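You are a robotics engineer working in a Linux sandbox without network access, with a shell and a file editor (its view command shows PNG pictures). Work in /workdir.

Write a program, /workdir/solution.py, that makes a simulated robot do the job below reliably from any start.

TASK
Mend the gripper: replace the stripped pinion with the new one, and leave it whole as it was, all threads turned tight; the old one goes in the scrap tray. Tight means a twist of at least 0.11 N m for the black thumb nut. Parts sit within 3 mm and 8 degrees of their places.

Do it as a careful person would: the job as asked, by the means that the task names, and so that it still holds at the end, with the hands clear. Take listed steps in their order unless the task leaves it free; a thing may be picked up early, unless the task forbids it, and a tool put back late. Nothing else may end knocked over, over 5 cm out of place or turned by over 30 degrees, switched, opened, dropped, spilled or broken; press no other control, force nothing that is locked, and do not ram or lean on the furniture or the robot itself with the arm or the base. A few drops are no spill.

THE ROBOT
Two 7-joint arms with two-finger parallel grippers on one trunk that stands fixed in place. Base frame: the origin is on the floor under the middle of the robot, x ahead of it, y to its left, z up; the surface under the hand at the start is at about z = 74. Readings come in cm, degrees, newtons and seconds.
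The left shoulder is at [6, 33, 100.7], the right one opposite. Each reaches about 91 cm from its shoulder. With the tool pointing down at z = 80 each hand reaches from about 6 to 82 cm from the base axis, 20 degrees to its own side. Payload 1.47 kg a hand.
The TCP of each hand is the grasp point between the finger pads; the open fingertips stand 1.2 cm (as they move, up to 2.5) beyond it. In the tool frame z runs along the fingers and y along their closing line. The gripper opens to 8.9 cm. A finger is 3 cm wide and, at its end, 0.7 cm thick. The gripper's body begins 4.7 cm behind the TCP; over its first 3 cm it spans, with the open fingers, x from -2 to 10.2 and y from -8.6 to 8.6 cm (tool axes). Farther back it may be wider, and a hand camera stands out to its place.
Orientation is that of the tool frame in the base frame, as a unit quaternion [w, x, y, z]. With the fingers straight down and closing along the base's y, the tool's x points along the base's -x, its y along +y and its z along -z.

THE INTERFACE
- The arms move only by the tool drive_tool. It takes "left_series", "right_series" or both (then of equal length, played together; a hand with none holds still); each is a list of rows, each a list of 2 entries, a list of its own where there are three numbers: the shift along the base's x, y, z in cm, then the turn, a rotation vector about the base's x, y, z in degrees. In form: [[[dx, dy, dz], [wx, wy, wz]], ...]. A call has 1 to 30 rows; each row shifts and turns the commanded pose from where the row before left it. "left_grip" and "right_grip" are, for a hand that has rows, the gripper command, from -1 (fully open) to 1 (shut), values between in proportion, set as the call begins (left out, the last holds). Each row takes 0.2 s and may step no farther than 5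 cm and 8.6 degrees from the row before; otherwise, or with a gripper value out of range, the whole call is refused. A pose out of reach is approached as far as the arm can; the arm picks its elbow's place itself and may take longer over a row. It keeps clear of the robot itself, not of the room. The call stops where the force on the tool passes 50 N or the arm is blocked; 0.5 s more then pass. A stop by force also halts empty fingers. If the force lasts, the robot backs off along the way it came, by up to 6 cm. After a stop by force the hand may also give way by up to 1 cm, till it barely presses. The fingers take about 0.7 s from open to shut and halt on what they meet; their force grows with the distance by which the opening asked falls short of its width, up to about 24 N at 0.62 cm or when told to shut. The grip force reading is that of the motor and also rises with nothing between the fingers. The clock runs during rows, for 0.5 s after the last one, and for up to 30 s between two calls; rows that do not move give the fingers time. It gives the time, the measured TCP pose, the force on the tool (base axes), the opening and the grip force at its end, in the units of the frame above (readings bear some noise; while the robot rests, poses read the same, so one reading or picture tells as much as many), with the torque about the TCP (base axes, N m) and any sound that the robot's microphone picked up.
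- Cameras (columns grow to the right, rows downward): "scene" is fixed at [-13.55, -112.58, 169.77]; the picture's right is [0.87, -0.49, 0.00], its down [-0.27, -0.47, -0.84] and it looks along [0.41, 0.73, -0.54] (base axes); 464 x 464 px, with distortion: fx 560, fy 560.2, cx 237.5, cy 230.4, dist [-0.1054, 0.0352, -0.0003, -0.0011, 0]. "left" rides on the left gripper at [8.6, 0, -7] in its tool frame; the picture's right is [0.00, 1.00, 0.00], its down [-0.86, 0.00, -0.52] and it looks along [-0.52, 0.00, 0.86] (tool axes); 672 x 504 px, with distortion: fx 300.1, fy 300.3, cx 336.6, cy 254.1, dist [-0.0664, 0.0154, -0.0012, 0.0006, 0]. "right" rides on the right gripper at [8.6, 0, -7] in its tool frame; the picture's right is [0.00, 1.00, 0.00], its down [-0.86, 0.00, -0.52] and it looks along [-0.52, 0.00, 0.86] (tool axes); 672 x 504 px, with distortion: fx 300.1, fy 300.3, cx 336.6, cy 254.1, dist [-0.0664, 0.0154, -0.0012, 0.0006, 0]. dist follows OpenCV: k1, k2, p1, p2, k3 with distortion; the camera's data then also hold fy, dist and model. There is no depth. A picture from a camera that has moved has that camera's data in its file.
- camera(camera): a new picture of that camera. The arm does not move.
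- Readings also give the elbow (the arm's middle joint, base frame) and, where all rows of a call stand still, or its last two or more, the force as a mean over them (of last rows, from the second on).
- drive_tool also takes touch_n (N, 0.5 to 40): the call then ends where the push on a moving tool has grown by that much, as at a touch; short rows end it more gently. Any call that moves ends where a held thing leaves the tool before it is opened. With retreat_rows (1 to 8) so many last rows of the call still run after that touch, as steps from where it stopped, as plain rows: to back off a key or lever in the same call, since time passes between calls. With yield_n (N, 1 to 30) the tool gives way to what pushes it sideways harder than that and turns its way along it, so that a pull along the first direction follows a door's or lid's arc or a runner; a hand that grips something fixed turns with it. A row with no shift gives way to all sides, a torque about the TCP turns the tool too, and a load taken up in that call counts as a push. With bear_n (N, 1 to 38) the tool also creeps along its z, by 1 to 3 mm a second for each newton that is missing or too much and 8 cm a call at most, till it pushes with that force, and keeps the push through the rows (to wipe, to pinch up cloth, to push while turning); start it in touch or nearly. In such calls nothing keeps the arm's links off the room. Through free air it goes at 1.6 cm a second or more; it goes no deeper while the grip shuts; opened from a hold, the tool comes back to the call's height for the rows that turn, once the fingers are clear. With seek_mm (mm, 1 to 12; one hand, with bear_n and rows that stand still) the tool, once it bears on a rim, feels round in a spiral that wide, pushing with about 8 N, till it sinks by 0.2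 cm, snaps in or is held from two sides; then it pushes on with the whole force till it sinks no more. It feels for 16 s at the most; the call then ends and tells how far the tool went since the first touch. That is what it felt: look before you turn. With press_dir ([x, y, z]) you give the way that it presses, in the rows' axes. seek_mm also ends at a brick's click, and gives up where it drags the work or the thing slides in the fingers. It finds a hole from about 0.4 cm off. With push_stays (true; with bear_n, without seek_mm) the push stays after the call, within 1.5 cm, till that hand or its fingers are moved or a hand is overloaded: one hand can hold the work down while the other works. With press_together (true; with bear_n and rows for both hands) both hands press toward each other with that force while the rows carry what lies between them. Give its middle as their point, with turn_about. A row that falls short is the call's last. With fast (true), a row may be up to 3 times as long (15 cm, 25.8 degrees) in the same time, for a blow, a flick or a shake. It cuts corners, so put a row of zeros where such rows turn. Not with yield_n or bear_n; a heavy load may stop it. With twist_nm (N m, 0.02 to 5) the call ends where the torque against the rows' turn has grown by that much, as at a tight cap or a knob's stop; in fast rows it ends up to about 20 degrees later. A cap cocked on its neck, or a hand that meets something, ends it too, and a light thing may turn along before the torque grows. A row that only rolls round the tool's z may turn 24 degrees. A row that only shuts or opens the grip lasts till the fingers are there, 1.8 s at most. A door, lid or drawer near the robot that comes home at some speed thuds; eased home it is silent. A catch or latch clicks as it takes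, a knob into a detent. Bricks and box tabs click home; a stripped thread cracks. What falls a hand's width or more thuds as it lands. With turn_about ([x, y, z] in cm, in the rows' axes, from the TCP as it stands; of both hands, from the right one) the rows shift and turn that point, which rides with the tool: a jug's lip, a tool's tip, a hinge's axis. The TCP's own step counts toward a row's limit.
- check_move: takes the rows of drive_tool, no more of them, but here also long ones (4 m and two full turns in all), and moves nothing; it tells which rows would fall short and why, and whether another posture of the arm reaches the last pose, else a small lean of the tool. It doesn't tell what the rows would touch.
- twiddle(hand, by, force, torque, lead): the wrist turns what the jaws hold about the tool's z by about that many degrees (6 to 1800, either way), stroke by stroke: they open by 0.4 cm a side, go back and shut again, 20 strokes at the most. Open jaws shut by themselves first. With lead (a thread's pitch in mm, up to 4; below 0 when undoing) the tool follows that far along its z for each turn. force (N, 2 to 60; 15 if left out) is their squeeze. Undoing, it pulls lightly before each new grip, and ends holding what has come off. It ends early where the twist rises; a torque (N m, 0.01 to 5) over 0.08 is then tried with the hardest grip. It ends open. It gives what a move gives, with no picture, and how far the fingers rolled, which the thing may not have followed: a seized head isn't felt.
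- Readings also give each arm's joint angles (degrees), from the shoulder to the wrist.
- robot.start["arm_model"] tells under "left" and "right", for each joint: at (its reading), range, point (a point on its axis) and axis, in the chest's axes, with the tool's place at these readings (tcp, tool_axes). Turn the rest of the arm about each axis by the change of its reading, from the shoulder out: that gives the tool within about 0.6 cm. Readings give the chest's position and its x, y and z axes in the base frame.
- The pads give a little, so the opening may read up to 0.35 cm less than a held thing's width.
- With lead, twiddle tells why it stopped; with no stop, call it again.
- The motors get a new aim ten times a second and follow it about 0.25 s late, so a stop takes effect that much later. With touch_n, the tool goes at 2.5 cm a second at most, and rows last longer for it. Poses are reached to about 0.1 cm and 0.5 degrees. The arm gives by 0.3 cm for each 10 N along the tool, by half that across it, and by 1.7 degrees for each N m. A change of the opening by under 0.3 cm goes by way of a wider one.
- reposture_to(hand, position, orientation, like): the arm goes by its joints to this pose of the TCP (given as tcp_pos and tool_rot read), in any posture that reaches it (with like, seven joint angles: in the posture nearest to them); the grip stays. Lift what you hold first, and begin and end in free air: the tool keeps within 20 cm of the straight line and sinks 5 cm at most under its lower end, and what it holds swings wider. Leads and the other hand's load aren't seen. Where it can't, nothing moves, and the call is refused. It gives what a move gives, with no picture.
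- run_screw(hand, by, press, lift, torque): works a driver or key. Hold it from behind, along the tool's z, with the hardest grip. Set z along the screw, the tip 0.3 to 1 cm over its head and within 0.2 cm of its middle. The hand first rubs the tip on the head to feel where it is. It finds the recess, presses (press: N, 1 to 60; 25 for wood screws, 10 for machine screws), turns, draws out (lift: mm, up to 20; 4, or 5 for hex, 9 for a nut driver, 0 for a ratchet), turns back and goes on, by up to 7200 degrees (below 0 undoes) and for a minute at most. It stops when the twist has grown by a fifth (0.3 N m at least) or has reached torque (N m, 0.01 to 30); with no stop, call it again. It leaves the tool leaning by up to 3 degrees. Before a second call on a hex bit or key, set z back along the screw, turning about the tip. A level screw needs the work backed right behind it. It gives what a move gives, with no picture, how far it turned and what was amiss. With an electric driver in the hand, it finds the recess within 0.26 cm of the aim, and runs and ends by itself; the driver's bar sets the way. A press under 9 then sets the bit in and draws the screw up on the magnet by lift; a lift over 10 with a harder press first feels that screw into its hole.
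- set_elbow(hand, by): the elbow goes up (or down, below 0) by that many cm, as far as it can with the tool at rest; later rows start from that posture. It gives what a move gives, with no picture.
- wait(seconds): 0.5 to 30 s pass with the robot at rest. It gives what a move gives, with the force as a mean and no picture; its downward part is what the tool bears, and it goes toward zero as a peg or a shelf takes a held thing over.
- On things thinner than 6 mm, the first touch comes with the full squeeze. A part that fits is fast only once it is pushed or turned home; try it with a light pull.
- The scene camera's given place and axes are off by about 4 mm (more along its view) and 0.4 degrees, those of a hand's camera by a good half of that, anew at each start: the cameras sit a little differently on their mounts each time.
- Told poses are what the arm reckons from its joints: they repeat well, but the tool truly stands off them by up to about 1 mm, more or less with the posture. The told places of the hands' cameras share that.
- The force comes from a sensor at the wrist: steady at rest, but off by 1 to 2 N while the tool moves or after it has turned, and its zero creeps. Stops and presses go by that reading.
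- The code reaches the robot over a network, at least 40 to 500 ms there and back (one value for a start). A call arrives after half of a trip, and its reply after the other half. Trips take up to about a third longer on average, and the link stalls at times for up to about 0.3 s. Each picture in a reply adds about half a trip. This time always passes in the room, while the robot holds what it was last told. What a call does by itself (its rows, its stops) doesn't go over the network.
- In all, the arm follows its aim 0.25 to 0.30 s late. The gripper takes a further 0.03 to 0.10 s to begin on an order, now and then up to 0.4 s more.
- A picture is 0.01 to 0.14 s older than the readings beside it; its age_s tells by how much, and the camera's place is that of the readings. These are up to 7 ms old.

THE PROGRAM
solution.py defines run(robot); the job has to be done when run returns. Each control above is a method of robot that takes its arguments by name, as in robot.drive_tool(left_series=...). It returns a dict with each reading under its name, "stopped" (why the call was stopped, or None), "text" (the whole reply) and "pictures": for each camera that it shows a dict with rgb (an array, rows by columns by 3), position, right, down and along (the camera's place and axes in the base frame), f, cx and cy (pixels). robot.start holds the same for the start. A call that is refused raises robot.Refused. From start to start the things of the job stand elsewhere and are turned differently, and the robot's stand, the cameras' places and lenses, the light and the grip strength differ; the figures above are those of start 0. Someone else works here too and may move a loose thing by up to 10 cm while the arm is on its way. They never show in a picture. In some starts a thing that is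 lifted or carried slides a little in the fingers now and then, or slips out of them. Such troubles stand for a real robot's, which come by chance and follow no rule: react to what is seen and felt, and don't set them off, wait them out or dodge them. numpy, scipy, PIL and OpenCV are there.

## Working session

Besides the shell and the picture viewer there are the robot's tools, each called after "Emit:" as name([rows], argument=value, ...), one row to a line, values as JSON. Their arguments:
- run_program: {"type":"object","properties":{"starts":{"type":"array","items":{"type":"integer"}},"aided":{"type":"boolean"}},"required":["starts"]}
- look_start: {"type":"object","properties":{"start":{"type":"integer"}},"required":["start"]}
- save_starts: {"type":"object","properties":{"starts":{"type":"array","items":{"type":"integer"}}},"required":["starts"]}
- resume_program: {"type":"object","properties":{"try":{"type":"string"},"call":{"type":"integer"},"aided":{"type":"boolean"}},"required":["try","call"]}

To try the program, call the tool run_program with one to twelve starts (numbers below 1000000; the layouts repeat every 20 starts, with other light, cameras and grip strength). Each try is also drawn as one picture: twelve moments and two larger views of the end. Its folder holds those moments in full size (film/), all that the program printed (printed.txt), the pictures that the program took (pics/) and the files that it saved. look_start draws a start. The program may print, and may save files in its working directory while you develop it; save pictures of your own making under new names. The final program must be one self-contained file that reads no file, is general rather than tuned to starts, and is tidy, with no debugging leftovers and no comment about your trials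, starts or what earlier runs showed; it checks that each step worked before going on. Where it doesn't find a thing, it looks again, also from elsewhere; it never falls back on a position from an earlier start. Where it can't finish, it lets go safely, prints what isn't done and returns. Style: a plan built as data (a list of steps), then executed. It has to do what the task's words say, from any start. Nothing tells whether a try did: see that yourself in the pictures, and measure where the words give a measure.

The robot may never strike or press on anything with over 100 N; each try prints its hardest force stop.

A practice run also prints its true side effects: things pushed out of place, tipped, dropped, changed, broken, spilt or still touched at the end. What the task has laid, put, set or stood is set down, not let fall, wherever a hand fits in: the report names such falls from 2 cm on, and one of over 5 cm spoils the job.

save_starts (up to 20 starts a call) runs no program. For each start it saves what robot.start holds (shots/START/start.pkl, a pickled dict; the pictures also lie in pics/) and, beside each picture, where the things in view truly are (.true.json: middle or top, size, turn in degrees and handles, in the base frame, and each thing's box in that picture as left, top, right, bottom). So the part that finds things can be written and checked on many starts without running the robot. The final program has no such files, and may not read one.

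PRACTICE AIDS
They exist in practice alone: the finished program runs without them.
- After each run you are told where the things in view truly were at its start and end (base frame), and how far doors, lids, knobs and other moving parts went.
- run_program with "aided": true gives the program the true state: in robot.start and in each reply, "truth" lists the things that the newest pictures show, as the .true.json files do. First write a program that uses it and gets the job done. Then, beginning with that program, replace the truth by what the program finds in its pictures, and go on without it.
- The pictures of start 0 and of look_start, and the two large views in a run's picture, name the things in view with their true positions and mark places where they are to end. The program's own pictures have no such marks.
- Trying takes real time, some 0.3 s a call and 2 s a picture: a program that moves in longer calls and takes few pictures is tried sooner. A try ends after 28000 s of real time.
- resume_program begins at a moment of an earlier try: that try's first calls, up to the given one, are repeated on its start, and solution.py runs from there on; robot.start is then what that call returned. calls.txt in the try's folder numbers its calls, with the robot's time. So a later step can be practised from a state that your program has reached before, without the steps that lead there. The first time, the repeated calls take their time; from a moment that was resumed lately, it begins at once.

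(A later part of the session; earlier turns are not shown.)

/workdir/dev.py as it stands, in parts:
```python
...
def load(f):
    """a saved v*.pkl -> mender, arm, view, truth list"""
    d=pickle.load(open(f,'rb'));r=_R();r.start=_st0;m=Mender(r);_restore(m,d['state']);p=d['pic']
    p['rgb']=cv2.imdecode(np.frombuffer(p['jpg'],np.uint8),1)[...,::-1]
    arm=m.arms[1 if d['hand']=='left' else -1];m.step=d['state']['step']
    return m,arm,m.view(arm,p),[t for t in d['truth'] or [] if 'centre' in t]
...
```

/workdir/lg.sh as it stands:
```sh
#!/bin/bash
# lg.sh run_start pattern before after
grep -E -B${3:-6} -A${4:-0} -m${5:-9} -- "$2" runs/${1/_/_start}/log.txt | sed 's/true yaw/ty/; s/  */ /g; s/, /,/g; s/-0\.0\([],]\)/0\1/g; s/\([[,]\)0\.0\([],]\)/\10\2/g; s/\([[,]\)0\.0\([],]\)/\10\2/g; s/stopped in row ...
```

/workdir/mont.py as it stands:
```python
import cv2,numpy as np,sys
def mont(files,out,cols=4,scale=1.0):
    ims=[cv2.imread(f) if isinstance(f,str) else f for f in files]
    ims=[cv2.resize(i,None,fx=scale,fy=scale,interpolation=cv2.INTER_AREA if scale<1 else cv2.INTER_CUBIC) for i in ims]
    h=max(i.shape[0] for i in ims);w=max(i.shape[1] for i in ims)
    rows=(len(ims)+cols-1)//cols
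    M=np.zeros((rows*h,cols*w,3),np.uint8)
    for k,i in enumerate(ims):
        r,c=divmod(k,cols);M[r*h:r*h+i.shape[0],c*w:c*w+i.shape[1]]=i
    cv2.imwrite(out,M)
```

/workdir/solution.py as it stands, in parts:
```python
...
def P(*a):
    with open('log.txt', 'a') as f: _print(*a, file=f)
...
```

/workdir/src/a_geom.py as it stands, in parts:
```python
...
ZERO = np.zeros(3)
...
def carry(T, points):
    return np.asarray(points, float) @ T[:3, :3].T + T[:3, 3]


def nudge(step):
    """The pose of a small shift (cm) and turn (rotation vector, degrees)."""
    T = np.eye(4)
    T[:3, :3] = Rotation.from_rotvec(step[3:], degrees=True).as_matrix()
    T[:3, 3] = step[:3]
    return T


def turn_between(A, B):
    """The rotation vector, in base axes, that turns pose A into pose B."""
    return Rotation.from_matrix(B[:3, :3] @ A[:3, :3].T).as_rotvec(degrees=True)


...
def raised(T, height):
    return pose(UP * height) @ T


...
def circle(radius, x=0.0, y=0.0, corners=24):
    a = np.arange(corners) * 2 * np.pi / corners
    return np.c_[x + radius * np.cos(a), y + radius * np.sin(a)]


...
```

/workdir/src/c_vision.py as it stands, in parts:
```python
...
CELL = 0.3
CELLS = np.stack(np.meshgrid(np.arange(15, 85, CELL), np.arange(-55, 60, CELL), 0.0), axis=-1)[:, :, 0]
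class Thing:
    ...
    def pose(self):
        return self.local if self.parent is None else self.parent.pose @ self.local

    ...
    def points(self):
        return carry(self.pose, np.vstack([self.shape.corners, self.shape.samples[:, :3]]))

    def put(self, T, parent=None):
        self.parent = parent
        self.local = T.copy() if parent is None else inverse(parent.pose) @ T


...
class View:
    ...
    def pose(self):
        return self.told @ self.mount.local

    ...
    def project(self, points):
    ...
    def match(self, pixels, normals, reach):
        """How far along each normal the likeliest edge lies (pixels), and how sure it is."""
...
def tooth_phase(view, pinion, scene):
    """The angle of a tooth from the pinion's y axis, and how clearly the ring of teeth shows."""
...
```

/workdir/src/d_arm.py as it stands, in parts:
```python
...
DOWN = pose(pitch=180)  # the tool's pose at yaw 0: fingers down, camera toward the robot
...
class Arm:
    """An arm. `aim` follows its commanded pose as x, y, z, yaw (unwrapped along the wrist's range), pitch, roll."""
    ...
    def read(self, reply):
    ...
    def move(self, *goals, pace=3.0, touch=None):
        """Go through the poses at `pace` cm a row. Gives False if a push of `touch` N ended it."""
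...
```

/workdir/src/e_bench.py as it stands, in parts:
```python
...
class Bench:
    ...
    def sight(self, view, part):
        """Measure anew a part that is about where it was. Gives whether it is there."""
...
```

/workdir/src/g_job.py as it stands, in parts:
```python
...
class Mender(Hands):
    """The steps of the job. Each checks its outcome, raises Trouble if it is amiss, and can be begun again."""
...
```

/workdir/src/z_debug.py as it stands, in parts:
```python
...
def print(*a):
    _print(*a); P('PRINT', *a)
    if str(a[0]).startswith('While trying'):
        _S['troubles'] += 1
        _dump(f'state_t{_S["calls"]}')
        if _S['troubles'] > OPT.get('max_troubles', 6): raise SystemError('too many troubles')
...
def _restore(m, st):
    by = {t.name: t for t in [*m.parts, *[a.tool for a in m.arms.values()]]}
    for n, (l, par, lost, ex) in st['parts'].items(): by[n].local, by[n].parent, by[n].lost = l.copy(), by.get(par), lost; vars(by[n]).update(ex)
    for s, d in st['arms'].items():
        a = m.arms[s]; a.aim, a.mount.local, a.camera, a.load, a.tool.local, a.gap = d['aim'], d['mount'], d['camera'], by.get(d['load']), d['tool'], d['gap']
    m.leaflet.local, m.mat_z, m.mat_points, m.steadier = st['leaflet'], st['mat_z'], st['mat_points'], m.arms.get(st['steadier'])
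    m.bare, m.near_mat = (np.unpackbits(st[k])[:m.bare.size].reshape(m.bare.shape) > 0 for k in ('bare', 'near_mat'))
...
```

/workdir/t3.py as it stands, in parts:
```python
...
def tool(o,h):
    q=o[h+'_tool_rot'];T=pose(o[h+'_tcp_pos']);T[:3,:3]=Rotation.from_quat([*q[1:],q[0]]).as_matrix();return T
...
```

View /workdir/v/a.png

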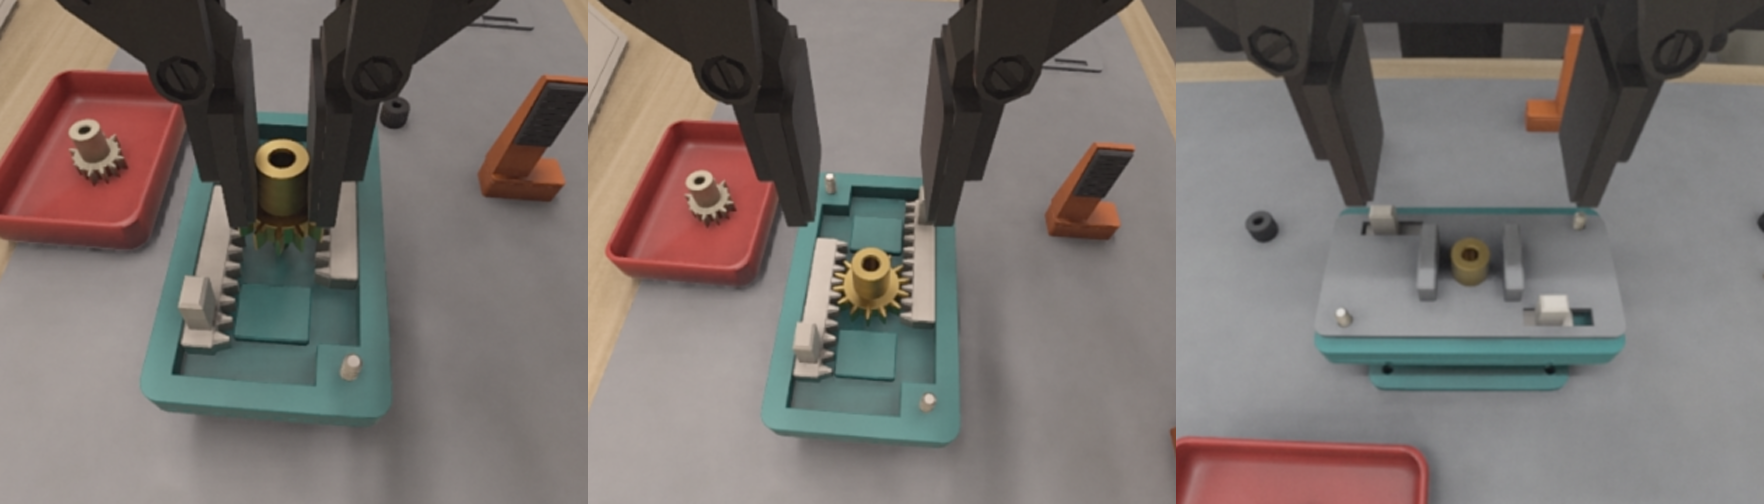

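```bash
cd /workdir && python - <<'E'
from dev import *
ims=[]
for f in ('7/v0257','2/v0265','2/v0288','4/v0258','7/v0273','7/v0261','7/v0264'):
    try: m,a,v,T=load(f'runs/013_start{f}.pkl')
    except FileNotFoundError: m,a,v,T=load(f'runs/013_start{f[:-1]}7.pkl')
    t=[t for t in T if 'new' in t['name']][0];p=m.new_pinion
    if f not in('7/v0261','7/v0264'): m.sight(v,p)
    p.put(pose(p.at,t['yaw']-90))
    print(f,t['yaw'],tooth_phase(v,p,m.scene))
    im=cv2.resize(np.clip(v.rgb[...,::-1],0,255).astype(np.uint8),None,fx=5,fy=5,interpolation=cv2.INTER_CUBIC)
    a_=np.radians(np.arange(14)*360/14);px=v.project(carry(p.pose,np.c_[-1.55*np.sin(a_),1.55*np.cos(a_),0*a_+.7]))
    for q in px: cv2.circle(im,tuple(np.round((q+.5)*5-.5).astype(int)),2,(0,0,255),-1)
    c=(px.mean(0)*5).astype(int);ims.append(im[c[1]-200:c[1]+200,c[0]-220:c[0]+220][::-1,::-1])
mont(ims,'v/a.png',4,.9)
E
```

```text
7/v0257 -146.0 (np.float64(-12.539546032675492), np.float64(0.43209457904192805))
2/v0265 -76.0 (np.float64(12.460045269884514), np.float64(0.42559772422049613))
2/v0288 -82.0 (np.float64(-12.78877914531432), np.float64(0.3499902391219522))
4/v0258 118.0 (np.float64(-12.343938201913744), np.float64(0.530899824076709))
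7/v0273 180.0 (np.float64(-12.009528725187133), np.float64(0.28945737367101676))
7/v0261 -146.0 (np.float64(11.320815458923477), np.float64(0.46121746625873944))
7/v0264 180.0 (np.float64(12.331301022464418), np.float64(0.42894405754142323))
```

View /workdir/v/a.png

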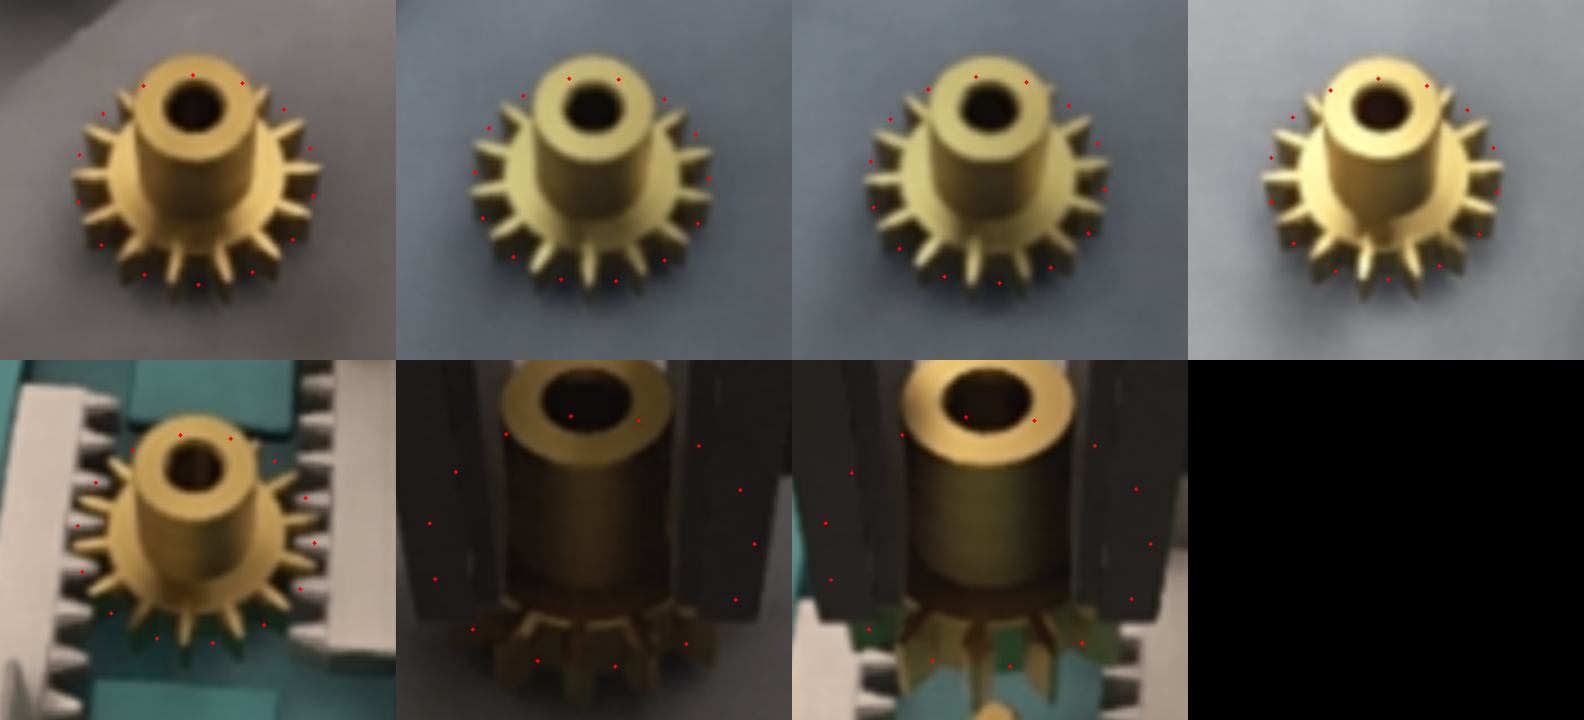

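```bash
cd /workdir && for s in 2 4 7 10 11 13; do echo "-- $s"; grep -E "sight_load|hold " runs/013_start$s/log.txt | python -c "
import sys,re
for l in sys.stdin:
    n=l.split('[')[0].split();e=[float(x) for x in re.search(r'err \[(.*?)\]',l)[1].split()];t=int(re.search(r'tilt (\d+)',l)[1]);now=re.search(r'now ([\d.]+)',l)
    if max(map(abs,e))>.19 or t>1 or (now and float(now[1])<.45): print(' '.join(l.split())[:150])
"; done;  ./lg.sh 013_10 PRINT 6 0 2 | cut -c1-120; python - <<'E'
from dev import *
ims=[]
for s in (7,10,13):
    for f in [f'runs/013_start{s}/state_4.pkl']+sorted(glob.glob(f'runs/013_start{s}/state_t*.pkl'))[:1]:
        r=type('R',(),{})();r.start=pickle.load(open('shots/8/start.pkl','rb'));m=Mender(r);import dev;dev._restore(m,pickle.load(open(f,'rb')))
        im=cv2.cvtColor((m.bare*150+m.near_mat*60).astype(np.uint8),cv2.COLOR_GRAY2BGR)
        for t in m.scene:
            for q in ((t.points[:,:2]-CELLS[0,0,:2])/CELL).astype(int): im[q[1],q[0]]=(0,0,255)
        ims.append(im)
mont(ims,'v/a.png',6,1.2)
E
```

```text
-- 2
hold right finger [-0.02 -0.06 -4.6 88.92 0.02 0.12] err [-0.04 -0.22 0.04] true yaw -90.0 tilt 0 sup [0.41] 0.1s
-- 4
sight_load right nut [ -0.12 0.13 -2.71 -179.79 0.01 -0.16] now 0.68 err [-0.05 0.24 -0.02] true yaw -11.0 tilt 1 sup [0.8] 0.1s
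hold right finger [-0.07 0.1 -4.7 91.15 -0.08 0.27] err [-0.02 0.2 0.02] true yaw -90.0 tilt 0 sup [0.74] 0.1s
-- 7
hold left nut [ 0.16 0.03 -2.62 44.97 0.16 0.07] err [ 0. -0.07 -0.12] true yaw -123.0 tilt 2 sup [0.8] 0.1s
sight_load left nut [ 0.16 0.03 -2.62 44.97 0.16 0.07] now 0.84 err [ 0.03 -0.05 -0.07] true yaw -123.0 tilt 2 sup [0.89] 0.1s
hold right nut [ 0.14 -0.08 -2.75 -179.89 -0.1 0.05] err [ 0. 0.11 -0.11] true yaw -41.0 tilt 2 sup [0.76] 0.1s
sight_load right nut [ 0.14 -0.08 -2.75 -179.89 -0.1 0.05] now 0.67 err [ 0.01 0.09 -0.06] true yaw -41.0 tilt 2 sup [0.65] 0.2s
sight_load right nut [ 0.14 -0.08 -2.75 -179.89 -0.1 0.05] now 0.69 err [ 0.06 0.07 -0.06] true yaw -41.0 tilt 2 sup [0.68] 0.1s
-- 10
sight_load cover [ -0.04 0.03 -2.95 179.77 0.19 0.39] now 0.39 err [-0.18 0.02 0.1 ] true yaw -90.0 tilt 1 sup [0.67] 0.3s
-- 11
sight_load left finger [ 0.12 -0.04 -4.72 89.23 0.25 -0.33] now 0.63 err [ 0.06 0.08 -0.03] true yaw 90.0 tilt 2 sup [0.65] 0.2s
-- 13
#195 396.9 l n5 d[-8.99,1.81,0.02,-0.06,0.02,-0.06] -> [36.56,16.19,80.91] [-90.0,0.2,0] F [0.4,-0.3,-0.3] Tz 0.0 g 1.55
#196 camera left
 sight_load left nut [ 0.06 0.06 -2.7 44.91 0.07 -0.1 ] now 0.66 err [-0.03 -0.1 -0.07] ty -1.0 tilt 0 sup [0.79]
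#197 399.2 l n5 d[8.99,1.79,0.01,-0.06,-0.05,0] -> [45.49,17.89,80.88] [-90.1,0,0.2] F [0.2,-0.3,0.1] Tz 0.0 g 1.55 27.9
#198 camera left
 sight_load left nut [ 0.06 0.06 -2.7 44.91 0.07 -0.1 ] now 0.6 err [ 0.01 -0.07 -0.07] ty -1.0 tilt 0 sup [0.73]
PRINT While trying to undo the left nut: there is no free spot for the left nut
--
#218 camera left
 hold cover [ -0.04 0.03 -2.95 179.77 0.19 0.39] err [-0.17 0. 0.15] ty -90.0 tilt 0 sup [0.49]
#219 433.6 l n9 d[0,0,1.9,0,0,0] {touch_n: 5} -> [53.04,-2.13,84.87] [-179.5,-0.2,0.3] F [0.2,0.5,-0.3] Tz 0.0 g 4.0 27.
#220 437.1 l n13 d[5.1,16.46,-3.64,-0.39,-0.19,-0.05] -> [58.2,14.34,81.17] [-179.5,0.3,0.3] F [0,0.2,-0.4] Tz 0.0 g 4.0
#221 camera left
 sight_load cover [ -0.04 0.03 -2.95 179.77 0.19 0.39] now 0.39 err [-0.18 0.02 0.1 ] ty -90.0 tilt 1 sup [0.67]
PRINT While trying to lift off the cover: there is no free spot for the cover
```

View /workdir/v/a.png

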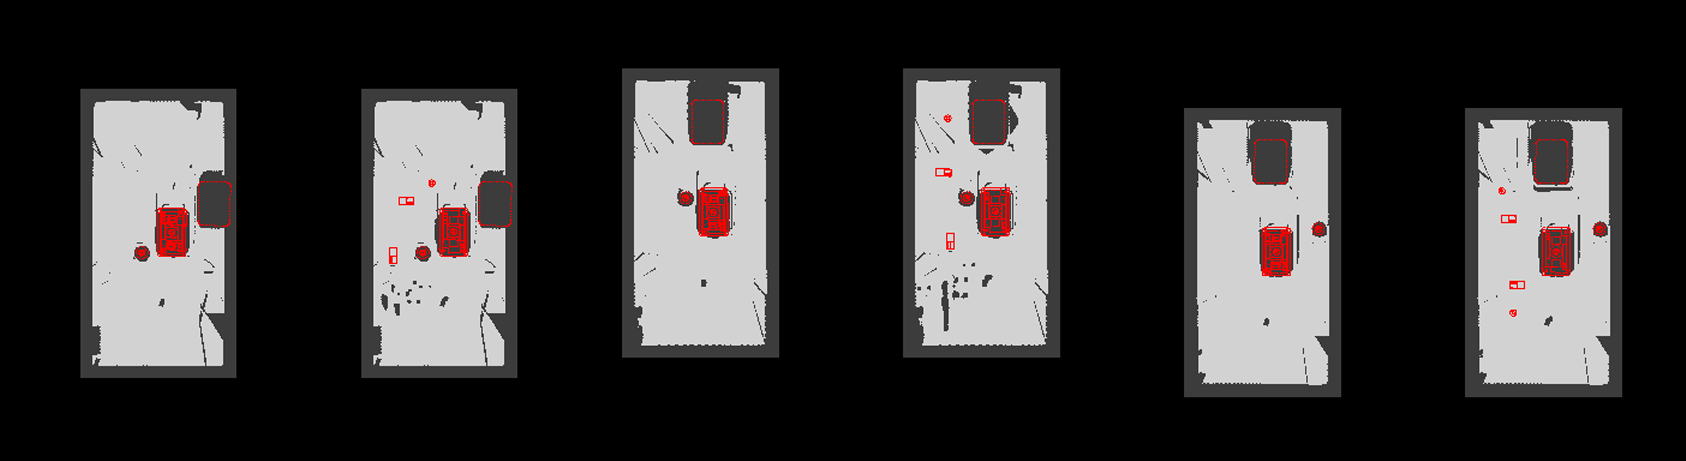

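```bash
cd /workdir && cat > skew.py <<'E'
import re,sys,numpy as np
for d in sys.argv[1:]:
    out={'l':[],'r':[]}
    for l in open(f'runs/{d}/log.txt'):
        m=re.match(r'#(\d+) \S+ ([lr]) n.*-> \[(.*?)\] \[(.*?)\].*j7 (\S+)',l)
        if not m: continue
        p=np.array(eval(m[3]));e=eval(m[4]);j=float(m[5]);s=1 if m[2]=='l' else -1
        if abs(e[1])>3: continue
        az=np.degrees(np.arctan2(p[1]-33*s,p[0]-6));k=(j-(s*(e[0]-az)-180)+180)%360-180
        if not out[m[2]] or abs(out[m[2]][-1][1]-k)>12: out[m[2]].append((int(m[1]),round(k)))
    for h in out: print(d,h,' '.join(f'{a}:{b}' for a,b in out[h]))
E
python skew.py 013_start{0,9,4,7,2}; ./lg.sh 013_0 "STEP 5" 0 22 1 | grep -E " r " | cut -c1-150
```

```text
013_start0 l 1:4
013_start0 r 3:-1 9:-18 18:49 36:23 61:48 69:22
013_start9 l 1:-4 26:-24 34:-7 50:-28 61:-12
013_start9 r 2:-1 8:-17 17:52 35:23 60:51 68:27
013_start4 l 1:5 27:-7 200:10 305:-7 443:6 523:-10
013_start4 r 3:3 18:39 36:-6 61:27 69:-3 199:10 280:-3 284:-15 371:33 379:0 444:33 464:0 513:15
013_start7 l 1:10 138:-3 146:11 274:-4 305:10 443:-16 445:20
013_start7 r 3:-19 11:-36 222:-48 227:-30 275:-47 283:-29 374:-43 389:-31
013_start2 l 1:-4 21:13 23:28 27:10 35:47 43:-6 51:32 62:7 138:39 146:1 187:26 198:49 264:10 267:-5 271:9 279:25 281:38 285:19 290:-3 299:-15 307:47 334:24 341:-4 352:-18 474:17
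013_start2 r 3:-3 13:13 15:0 17:14 18:49 36:14 61:44 69:-11 77:4 85:-16 128:10 139:-2 197:25 199:-6 207:17 209:-11 225:7 233:-6 263:26 308:-6 400:14 408:-5 428:8
#59 135.0 r n1 d[0,0,0,0,0,0] {grip: -1.0} -> [47.95,4.36,80.43] [89.7,-33.0,-0.1] F [0,0,-0.4] Tz 0.0 g 8.87 0.1 j7 143.2 
#60 136.8 r n5 d[-0.03,-4.36,6.71,0,0,0] -> [47.87,0,87.13] [89.7,-33.0,-0.1] F [0.2,0,-0.1] Tz 0.02 g 8.87 0.0 j7 138.3 
#61 141.1 r n18 d[-11.9,-39.96,12.82,-31.55,-8.36,30.23] -> [36.01,-39.95,99.9] [120.1,-0.3,-0.2] F [0.2,0.3,-0.2] Tz 0.0 g 8.87 0.0 j7 94.8 
#69 159.7 r n19 d[12.12,44.59,-9.4,-0.13,0.06,-30.04] -> [48.22,4.75,90.53] [89.9,0,0.2] F [0,0.2,0.4] Tz -0.01 g 8.87 0.1 j7 154.1 
#70 161.0 r n1 d[0,0,0,0,0,0] {grip: 0.1} -> [48.19,4.75,90.56] [89.9,0,0] F [0.1,0.3,-0.2] Tz -0.01 g 4.0 0.1 j7 154.1 
#72 162.7 r n2 d[-0.17,-0.05,-0.03,0,-0.06,-0.38] -> [48.01,4.71,90.47] [89.4,0,0] F [0.2,0.3,0.1] Tz 0.0 g 4.0 0.0 j7 154.7 
#73 166.5 r n15 d[-0.01,-0.04,-5.51,0,0,0.1] {touch_n: 4} -> [48.04,4.68,85.03] [89.4,0,0.2] F [-0.1,-0.2,0] Tz 0.0 g 4.0 0.0 j7 156.7 
#74 167.9 r n1 d[0,0,0,0,0,0] {grip: 1.0} -> [48.03,4.68,85.07] [89.4,0,0.2] F [-0.3,-0.6,0.6] Tz -0.01 g 1.8 23.9 j7 156.7 
#76 172.0 r n15 d[0,0,1.6,0,0,0] {touch_n: 25} -> [48.01,4.66,86.57] [89.4,0,0] F [0.1,-0.2,-0.8] Tz 0.0 g 1.8 24.2 j7 156.1 heard: pop
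```

```bash
cd /workdir && ./lg.sh 013_4 "STEP 14" 0 120 1 | grep -v -e "sight " -e camera | sed -n '19,30p;52,66p' | sed 's/ j7.\{4,7\} / /' | cut -c1-150; ./lg.sh 013_4 "STEP 17" 0 120 1 | grep -v  -e camera | sed -n '24,40p' | cut -c1-165; grep inspect runs/013_start4/log.txt | sed 's/array//g; s/  */ /g'
```

```text
 sight_load right nut [ -0.12 0.13 -2.71 -179.79 0.01 -0.16] now 0.7 err [-0.09 0.16 -0.1 ] ty -11.0 tilt 1 sup [0.8]
#389 772.7 r n5 d[-0.02,0.17,-1.8,-0.26,0.09,0.1] -> [45.38,3.72,84.38] [90.4,0.2,0] F [0,-0.2,-0.2] Tz 0.01 g 1.52 28.0 
 sight_load right nut [ -0.12 0.13 -2.71 -179.79 0.01 -0.16] now 0.68 err [-0.05 0.24 -0.02] ty -11.0 tilt 1 sup [0.8]
#391 774.7 r n4 d[0,-0.01,-0.38,0.07,-0.06,0.11] -> [45.39,3.7,83.97] [90.9,0.2,0] F [-0.1,-0.2,-0.1] Tz 0.0 g 1.52 27.9 
#392 777.0 r n15 d[0.01,0,-1.35,0.06,-0.05,-0.09] {touch_n: 2.5} -> [45.34,3.68,83.3] [90.9,0.2,0] F [-0.2,0.5,-0.4] Tz 0.01 g 1.47 27.7 row 8: TOUCH
#393 778.2 r n1 d[0,0,0,0,0,0] {grip: 0.33} -> [45.44,3.72,83.3] [90.9,0.2,0] F [0.2,0.1,-0.3] Tz 0.0 g 3.01 0.1 
#394 779.9 r n5 d[-0.19,-0.15,5.48,0.05,0.09,0.4] -> [45.2,3.58,88.78] [90.9,0.2,0] F [-0.3,0.5,0] Tz 0.0 g 3.01 0.1 
#396 781.6 r n3 d[0.12,0.04,-3.69,0.06,0,-1.02] -> [45.38,3.6,85.11] [90.4,0,-0.2] F [-0.1,0.2,0.1] Tz 0.01 g 3.01 0.0 
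#398 785.1 r n12 d[-0.02,0,0.42,-0.04,0.04,89.84] -> [45.36,3.6,85.59] [179.8,0.2,0] F [-0.9,-0.2,0] Tz 0.02 g 3.01 0.2 
#399 787.1 r n7 d[-0.01,0,-2.22,0,0.09,0.09] {touch_n: 4} -> [45.33,3.61,83.26] [-179.7,0.1,0.1] F [-0.2,0,0.3] Tz 0.01 g 2.96 0.0 
#400 789.8 r n8 d[0,0,-0.1,0,0,-129.25] {twist_nm: 0.07,grip: 1.0} -> [45.37,3.51,83.22] [50.7,0,-0.1] F [1.0,-2.0,0.7] Tz -0.02 g 1.47 27.9 
#401 792.3 r n8 d[0,0,0.17,0,0,129.25] {grip: 0.46} -> [45.35,3.56,83.36] [-179.9,0.1,0.1] F [0.6,-0.1,-0.3] Tz 0.0 g 2.37 0.1 
#423 849.0 r n8 d[0,0,0.07,0,0,129.25] {grip: 0.46} -> [45.33,3.61,83.12] [-179.8,0,0.2] F [-0.1,0,0.4] Tz -0.02 g 2.43 0.0 
#424 851.8 r n8 d[0,0,-0.1,0,0,-129.25] {twist_nm: 0.07,grip: 1.0} -> [45.38,3.51,83.02] [51.0,0.2,0.2] F [0.7,-2.0,2.8] Tz -0.04 g 1.57 27.7 
#425 854.7 r n8 d[0,0,0.07,0,0,129.25] {grip: 0.46} -> [45.35,3.63,83.03] [-179.8,0.1,0.1] F [-0.2,0.4,0.3] Tz 0.01 g 2.37 0.1 
#426 858.9 r n17 d[0,0,-0.1,0,0,-129.25] {twist_nm: 0.07,grip: 1.0} -> [45.34,3.53,82.97] [50.8,0,-0.1] F [2.7,-1.3,2.1] Tz -0.04 g 1.52 28.4 
#427 861.3 r n8 d[0,0,0.07,0,0,129.25] {grip: 0.46} -> [45.37,3.61,83.03] [-179.8,0,0] F [-0.1,0,-0.2] Tz 0.0 g 2.43 0.0 
#428 865.8 r n17 d[0,0,-0.1,0,0,-129.25] {twist_nm: 0.07,grip: 1.0} -> [45.34,3.53,82.98] [50.8,-0.3,-0.1] F [1.4,-0.8,2.2] Tz -0.05 g 1.44 27.7 
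#429 868.3 r n8 d[0,0,0.07,0,0,129.25] {grip: 0.46} -> [45.38,3.58,82.98] [-180.0,-0.1,-0.1] F [0.2,0.1,-0.2] Tz 0.0 g 2.37 0.1 
#430 872.6 r n17 d[0,0,-0.1,0,0,-129.25] {twist_nm: 0.07,grip: 1.0} -> [45.36,3.53,82.93] [50.4,0,0] F [3.2,-1.5,3.8] Tz -0.04 g 1.44 27.9 
#431 875.0 r n8 d[0,0,0.1,0,0,129.25] {grip: 0.46} -> [45.33,3.64,83.02] [-179.8,-0.2,0] F [-0.3,-0.1,0.2] Tz 0.0 g 2.37 0.1 
#432 878.4 r n17 d[0,0,-0.1,0,0,-129.25] {twist_nm: 0.07,grip: 1.0} -> [45.39,3.54,82.97] [100.1,0.2,0.1] F [0.7,0.4,0.6] Tz 0.0 g 1.44 28.1 row 13: t
#433 879.6 r n3 d[0,0,0,-0.01,-0.03,-6.0] -> [45.38,3.53,82.97] [94.6,0.2,0.1] F [0.2,0.2,0.5] Tz 0.05 g 1.44 27.8 
#434 880.8 r n5 d[0,0,0,-0.04,-0.19,-43.39] {twist_nm: 0.07} -> [45.37,3.53,82.97] [82.6,0.1,0.1] F [0.1,0.5,0] Tz -0.06 g 1.44 28.4 row 3: the torque
#435 882.0 r n3 d[0,0,0,-0.01,-0.01,-6.0] -> [45.34,3.51,82.94] [77.1,0.3,0.1] F [0.2,0.2,-0.2] Tz 0.13 g 1.44 28.0 
#436 883.2 r n3 d[0,0,0,-0.01,-0.01,-6.0] -> [45.33,3.5,82.94] [71.0,0.2,0.1] F [-0.3,0,2.5] Tz 0.2 g 1.44 28.3 
#437 884.5 r n3 d[0,0,0,-0.01,-0.01,-6.0] -> [45.32,3.51,82.94] [65.1,0.2,0.1] F [0.8,0.1,0.2] Tz 0.23 g 1.47 28.0 
#503 998.5 l n5 d[0.06,-0.09,-1.82,0.2,0.08,0.2] -> [43.18,11.77,86.89] [-89.8,-0.2,0] F [0.1,-0.5,-0.2] Tz -0.01 g 1.79 27.4 j7 119.7 
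 sight_load left finger [-0.02 -0.04 -4.73 90.36 -0.16 -0.12] now 0.78 err [-0.07 -0.04 0.05] ty 90.0 tilt 0 sup [0.85]
 sight gripper body True [43.17 8.28 74.82 0.78 0.01 0.1 ] err [-0.03 -0.03 0.04] ty -89.0 tilt 0 sup [0.76]
#505 1000.5 l n4 d[0,-0.02,-0.36,0.17,0.08,0.15] -> [43.27,11.7,86.46] [-89.4,0.6,-0.2] F [-0.4,0,-0.3] Tz -0.01 g 1.79 27.9 j7 121.3 
#506 1004.2 l n19 d[-0.03,0.02,-1.74,-0.17,0.01,-0.09] {touch_n: 2.5} -> [43.2,11.71,85.21] [-89.6,0.4,-0.2] F [0.2,-0.3,0.7] Tz 0.0 g 1.79 27.3 j7 121.3 row 15: TOU
#507 1006.6 l n11 d[0,0,-0.98,0,0,0] {touch_n: 15} -> [43.21,11.71,85.09] [-89.6,0.3,-0.2] F [-0.6,0,0.9] Tz 0.0 g 1.79 28.1 j7 121.3 heard: snap | row 9: TOUCH
#508 1007.9 l n1 d[0,0,0,0,0,0] {grip: 0.1} -> [43.28,11.79,85.11] [-89.6,0.3,-0.2] F [-0.3,-0.1,0] Tz 0.0 g 4.0 0.1 j7 121.2 
#509 1009.5 l n5 d[0,0,5.5,0,0,0] -> [43.24,11.76,90.61] [-89.6,0.3,-0.2] F [-0.3,-0.3,-0.4] Tz 0.0 g 4.0 0.1 j7 119.4 
 sight gripper body True [43.17 8.21 74.8 0.59 0.01 0.05] err [-0.03 -0.09 0.02] ty -89.0 tilt 0 sup [0.93]
 sight left finger True [-0.05 0.11 0.07 -0.42 -3.19 0.11] err [-0.03 0.01 0.1 ] ty 90.0 tilt 3 sup [0.89]
=== STEP 18 inspect the gripper call 510 t 1009.5
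#511 1011.1 r n1 d[0,0,0,0,0,0] {grip: -1.0} -> [43.23,4.67,80.4] [90.6,-33.3,0.1] F [-0.3,0,0] Tz -0.01 g 8.88 0.1 j7 69.2 
#512 1012.8 r n5 d[0.06,-4.39,6.69,0,0,0] -> [43.24,0.28,87.06] [90.4,-33.3,0] F [-0.2,-0.3,-0.2] Tz 0.0 g 8.88 0.1 j7 78.4 
#513 1017.1 r n18 d[-7.19,-40.33,12.85,-31.61,-8.59,29.53] -> [36.04,-40.04,99.93] [119.9,-0.2,0.1] F [-1.8,0.3,-0.6] Tz -0.02 g 8.88 0.0 j7 62.1 
#514 1018.4 l n3 d[-0.05,-3.53,-0.1,-0.27,-0.2,10.85] -> [43.16,8.18,90.46] [-79.0,0,0.2] F [-0.2,-0.1,-0.3] Tz 0.0 g 4.0 0.0 j7 134.9 
#515 1019.6 l n1 d[0,0,0,0,0,0] {grip: -1.0} -> [43.17,8.19,90.47] [-79.0,0,0.2] F [-0.1,-0.1,-0.2] Tz 0.0 g 8.88 0.1 j7 134.9 
#517 1021.2 l n4 d[0,0,0,0.1,0.01,-90.0] -> [43.2,8.17,90.55] [-169.0,0.1,-0.3] F [-0.1,0.2,0.3] Tz 0.0 g 8.88 0.1 j7 45.0 
=== STEP 18 inspect the gripper call 510 t 1009.5
```

```bash
cd /workdir
cat src/a_geom.py src/b_parts.py src/c_vision.py src/d_arm.py > solution.py; cat >> solution.py <<'E'
def fk(model,q):
    T=np.eye(4);pts=[]
    for at,p,a,x in zip(model['at'],model['point'],model['axis'],q):
        pts.append(carry(T,p));T=T@pose(p)@nudge(np.r_[ZERO,np.array(a)*(x-at)])@pose(-np.array(p))
    return np.array(pts)+[0,0,100.7]
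def run(robot):
    f=open('log.txt','w');P=lambda *a:print(*a,file=f,flush=True)
    class W:
        start=robot.start;Refused=robot.Refused
        def drive_tool(s,**k): W.o=robot.drive_tool(**k);return W.o
    A={s:Arm(W(),s) for s in (1,-1)}
    def rep(a,t):
        q=W.o[a.name+'_joint angles'];p=fk(robot.start['arm_model'][a.name],q);P(t,W.o['clock'],np.round(q).astype(int),'elbow',np.round(W.o[a.name+'_elbow']),'wrist',p[5].round(),'dz',round(p[5][2]-a.tool.at[2],1),a.stop[:60])
    for s,a in A.items():
        T=pose([36,40*s,100],240*s)@DOWN;a.move(raised(T,6));a.move(T);rep(a,'home')
        q=Rotation.from_matrix(T[:3,:3]).as_quat()
        W.o=robot.reposture_to(hand=a.name,position=T[:3,3].tolist(),orientation=[q[3],*q[:3]],like=[0,-30,-15,130,-10,80,50]);a.read(W.o);a.aim=a.measured.copy();rep(a,'rep')
        P([l for l in W.o['text'].split('\n') if not l.startswith(('left','right','chest'))])
    k=int(robot.start['left_tcp_pos'][1]>25);s=1 if k else -1;a=A[s]
    a.move(pose([48,0,92],270*s)@DOWN);rep(a,'work')
    for yaw in (315,270,225,180,135,90,45,0):
        for pitch in (60,-40):
            B=pose([38,10*s,100],yaw*s)@DOWN
            try:
                a.move(B);T=pose([38,10*s,100],yaw*s,pitch)@DOWN
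                o=robot.check_move(**{a.name+'_series':[[[0,0,0],turn_between(B,T).tolist()],[[0,0,-22],[0,0,0]]]});P('  CHECK',[(k,str(v)[:200]) for k,v in o.items() if not k.startswith(('left','right','chest','clock','pic')) and v][:3])
                a.move(T,raised(T,-12));rep(a,(yaw,pitch));a.move(T)
            except Trouble as e: rep(a,(yaw,pitch,str(e)))
E
```

```text
(no output)
```

Emit:
run_program(starts=[0,1], aided=true)

```text
start 0: the program ran to its end; ended at 157 s after 71 calls; force stops 0; side effects: none; picture: runs/014_start0/film.png
truly, at the start (base frame, cm): new pinion middle [55.7, 26.4, 76.0], turned 147.0 degrees; grey gear cover middle [48.0, 8.0, 80.6], turned -90.0 degrees; white toothed rack middle [46.2, 6.7, 80.2], turned -90.0 degrees; white toothed rack middle [49.8, 9.3, 80.2], turned 90.0 degrees; orange gripper finger middle [47.3, 4.6, 83.7], turned -90.0 degrees; black thumb nut middle [50.3, 3.2, 80.8], turned -90.0 degrees; orange gripper finger middle [48.7, 11.4, 83.7], turned 90.0 degrees; black thumb nut middle [45.7, 12.8, 80.8], turned -90.0 degrees; stripped pinion middle [48.0, 7.9, 80.2], turned -90.0 degrees; scrap tray top [46.5, -14.5, 75.2], turned -90.0 degrees; scrap tray middle [46.5, -14.5, 75.9], turned -90.0 degrees; teal gripper body middle [48.0, 8.0, 77.8], turned -90.0 degrees; grey work mat middle [44.5, 8.0, 74.9], turned -90.0 degrees
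truly, at the end (base frame, cm): new pinion middle [55.7, 26.4, 76.0], turned 147.0 degrees; grey gear cover middle [48.0, 8.0, 80.6], turned -90.0 degrees; white toothed rack middle [46.2, 6.7, 80.2], turned -90.0 degrees; white toothed rack middle [49.8, 9.3, 80.2], turned 90.0 degrees; orange gripper finger middle [47.3, 4.6, 83.7], turned -90.0 degrees; black thumb nut middle [50.3, 3.2, 80.8], turned -90.0 degrees; orange gripper finger middle [48.7, 11.4, 83.7], turned 90.0 degrees; black thumb nut middle [45.7, 12.8, 80.8], turned -90.0 degrees; stripped pinion middle [48.0, 7.9, 80.2], turned -90.0 degrees; scrap tray top [46.5, -14.5, 75.2], turned -90.0 degrees; teal gripper body middle [48.0, 8.0, 77.8], turned -90.0 degrees; grey work mat middle [44.5, 8.0, 74.9], turned -90.0 degrees; scrap tray middle [46.5, -14.5, 75.9], turned -90.0 degrees

start 1: the program ran to its end; ended at 167 s after 71 calls; force stops 0; side effects: none; picture: runs/014_start1/film.png
truly, at the start (base frame, cm): new pinion middle [42.2, 17.2, 76.0], turned 171.0 degrees; grey gear cover middle [48.0, 3.0, 80.6], turned -90.0 degrees; orange gripper finger middle [47.3, -0.4, 83.7], turned -90.0 degrees; black thumb nut middle [50.3, -1.8, 80.8], turned -90.0 degrees; orange gripper finger middle [48.7, 6.4, 83.7], turned 90.0 degrees; black thumb nut middle [45.7, 7.8, 80.8], turned -90.0 degrees; stripped pinion middle [48.0, 2.9, 80.2], turned -90.0 degrees; scrap tray top [46.5, -19.5, 75.2], turned -90.0 degrees; scrap tray middle [46.5, -19.5, 75.9], turned -90.0 degrees; teal gripper body middle [48.0, 3.0, 77.8], turned -90.0 degrees; grey work mat middle [44.5, 3.0, 74.9], turned -90.0 degrees
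truly, at the end (base frame, cm): new pinion middle [42.2, 17.2, 76.0], turned 171.0 degrees; grey gear cover middle [48.0, 3.0, 80.6], turned -90.0 degrees; white toothed rack middle [46.2, 1.7, 80.2], turned -90.0 degrees; orange gripper finger middle [47.3, -0.4, 83.7], turned -90.0 degrees; black thumb nut middle [50.3, -1.8, 80.8], turned -90.0 degrees; orange gripper finger middle [48.7, 6.4, 83.7], turned 90.0 degrees; black thumb nut middle [45.7, 7.8, 80.8], turned -90.0 degrees; stripped pinion middle [48.0, 2.9, 80.2], turned -90.0 degrees; scrap tray top [46.5, -19.5, 75.2], turned -90.0 degrees; scrap tray middle [46.5, -19.5, 75.9], turned -90.0 degrees; teal gripper body middle [48.0, 3.0, 77.8], turned -90.0 degrees; grey work mat middle [44.5, 3.0, 74.9], turned -90.0 degrees; gripper leaflet middle [77.4, -3.0, 87.3], turned -81.0 degrees
```

```bash
cd /workdir; sed 's/  */ /g' runs/014_start0/log.txt | cut -c1-260 | awk '!/CHECK/ || !s[$0]++'; sed 's/  */ /g' runs/014_start1/log.txt | cut -c1-260 | awk '!/CHECK/ || !s[$0]++' | tail -n +7
```

```text
home 8.3 [ -7 -34 -5 142 -3 72 50] elbow [ -6. 32. 128.] wrist [ 28. 39. 125.] dz 24.7 
rep 9.3 [ -7 -34 -5 142 -3 72 50] elbow [ -6. 32. 128.] wrist [ 28. 39. 125.] dz 24.7 
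['clock: 9.3']
home 17.6 [-16 -34 2 142 1 72 45] elbow [ -5. -30. 128.] wrist [ 29. -38. 125.] dz 24.7 
rep 18.8 [ -6 -34 -6 142 -4 72 50] elbow [ -6. -32. 128.] wrist [ 28. -39. 125.] dz 24.6 
['clock: 18.8']
work 22.8 [ 11 16 30 106 -10 59 135] elbow [ 18. 28. 127.] wrist [ 43. 5. 117.] dz 24.7 
 CHECK [('text', 'every row is in reach'), ('truth', "[{'name': 'new pinion', 'centre': [55.7, 26.4, 76.0], 'size': [3.1, 3.2, 2.4], 'yaw': 147.0, 'tilt': 0, 'foot_top_z': [74.8, 77.2]}, {'name': 'grey gear cover', 'centre': [48.0, 8.0, 80.6], 'size': [1")]
(315, 60) 28.9 [ 42 42 -3 80 -4 117 173] elbow [ 24. 17. 119.] wrist [ 50. -3. 107.] dz 18.9 
(315, -40) 36.7 [ 72 -21 -35 171 20 -15 148] elbow [ 7. 40. 130.] wrist [ 20. 22. 103.] dz 14.8 
(270, 60) 45.6 [ 52 30 4 102 -32 102 156] elbow [ 18. 18. 123.] wrist [ 35. -8. 106.] dz 18.3 
(270, -40) 53.7 [ 57 -15 -35 153 54 36 68] elbow [ 7. 37. 130.] wrist [ 31. 24. 109.] dz 20.8 
(225, 60) 62.8 [ 53 10 11 134 -58 78 146] elbow [ 11. 24. 129.] wrist [ 22. 0. 106.] dz 17.8 
(225, -40) 70.9 [ 47 8 -31 128 40 73 39] elbow [ 14. 29. 129.] wrist [ 43. 21. 111.] dz 22.7 
(180, 60) 79.8 [ 28 -15 26 161 -102 40 145] elbow [ 2. 32. 130.] wrist [ 20. 14. 106.] dz 17.7 
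(180, -40) 87.5 [ 50 23 -27 107 24 92 13] elbow [ 18. 23. 126.] wrist [ 48. 12. 112.] dz 23.7 
(135, 60) 96.6 [ 58 13 -38 174 -26 -68 6] elbow [ 14. 26. 128.] wrist [21. 28. 94.] dz 5.8 
(135, -40) 104.3 [ 57 26 -21 101 2 94 -12] elbow [ 17. 20. 125.] wrist [ 44. 2. 112.] dz 23.7 
(90, 60) 113.4 [ 94 -51 -85 158 27 19 -108] elbow [ 13. 55. 119.] wrist [ 31. 30. 102.] dz 14.4 
(90, -40) 121.2 [ 64 16 -15 115 -21 82 -32] elbow [ 13. 22. 128.] wrist [ 34. -1. 111.] dz 23.1 
(45, 60) 130.1 [ 55 28 -51 118 57 102 -157] elbow [ 19. 22. 125.] wrist [ 49. 25. 106.] dz 18.4 
(45, -40) 138.0 [ 64 -1 -8 139 -47 61 -50] elbow [ 9. 29. 130.] wrist [ 25. 6. 110.] dz 22.1 
(0, 60) 146.9 [ 46 42 -32 88 32 117 -173] elbow [ 24. 18. 120.] wrist [ 56. 11. 107.] dz 18.8 
(0, -40) 154.9 [ 44 -17 -2 158 -76 27 -71] elbow [ 4. 36. 130.] wrist [ 24. 17. 109.] dz 20.5 
work 23.3 [ 9 17 32 106 -10 60 135] elbow [ 18. -28. 127.] wrist [ 43. -5. 117.] dz 24.7 
 CHECK [('text', 'every row is in reach'), ('truth', "[{'name': 'new pinion', 'centre': [42.2, 17.2, 76.0], 'size': [3.1, 3.2, 2.4], 'yaw': 171.0, 'tilt': 0, 'foot_top_z': [74.8, 77.2]}, {'name': 'grey gear cover', 'centre': [48.0, 3.0, 80.6], 'size': [1")]
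(315, 60) 29.8 [ 42 42 -3 80 -4 117 173] elbow [ 24. -18. 119.] wrist [ 50. 3. 107.] dz 18.9 
(315, -40) 38.1 [ 73 -21 -36 171 21 -15 147] elbow [ 7. -40. 130.] wrist [ 21. -22. 103.] dz 14.8 
(270, 60) 47.6 [ 52 30 4 102 -32 102 156] elbow [ 18. -18. 123.] wrist [ 35. 8. 106.] dz 18.3 
(270, -40) 55.8 [ 57 -14 -35 153 54 36 68] elbow [ 7. -37. 130.] wrist [ 31. -24. 109.] dz 20.8 
(225, 60) 65.5 [ 53 10 12 134 -59 78 145] elbow [ 11. -24. 129.] wrist [ 22. -0. 106.] dz 17.7 
(225, -40) 73.8 [ 46 8 -30 128 40 73 39] elbow [ 14. -29. 129.] wrist [ 43. -21. 111.] dz 22.7 
(180, 60) 83.5 [ 27 -15 26 161 -102 40 145] elbow [ 2. -32. 130.] wrist [ 20. -14. 106.] dz 17.7 
(180, -40) 92.0 [ 50 23 -27 106 23 92 13] elbow [ 18. -23. 126.] wrist [ 48. -12. 112.] dz 23.7 
(135, 60) 101.8 [ 62 14 -41 174 -28 -68 7] elbow [ 14. -25. 128.] wrist [ 21. -29. 94.] dz 5.8 
(135, -40) 110.4 [ 53 25 -17 101 1 94 -10] elbow [ 17. -20. 125.] wrist [ 44. -2. 112.] dz 23.8 
(90, 60) 120.1 [ 94 -49 -84 158 33 21 -113] elbow [ 13. -54. 120.] wrist [ 31. -30. 103.] dz 14.8 
(90, -40) 128.5 [ 58 16 -9 115 -23 82 -31] elbow [ 14. -22. 128.] wrist [ 34. 1. 111.] dz 23.2 
(45, 60) 138.2 [ 51 26 -46 119 56 99 -156] elbow [ 19. -23. 125.] wrist [ 48. -25. 106.] dz 18.4 
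(45, -40) 146.7 [ 62 -1 -7 138 -46 61 -50] elbow [ 9. -29. 130.] wrist [ 25. -5. 110.] dz 22.1 
(0, 60) 156.4 [ 47 42 -32 88 32 117 -173] elbow [ 24. -18. 120.] wrist [ 56. -11. 107.] dz 18.8 
(0, -40) 164.9 [ 42 -17 -1 158 -76 26 -72] elbow [ 3. -35. 130.] wrist [ 24. -17. 108.] dz 20.5 
```

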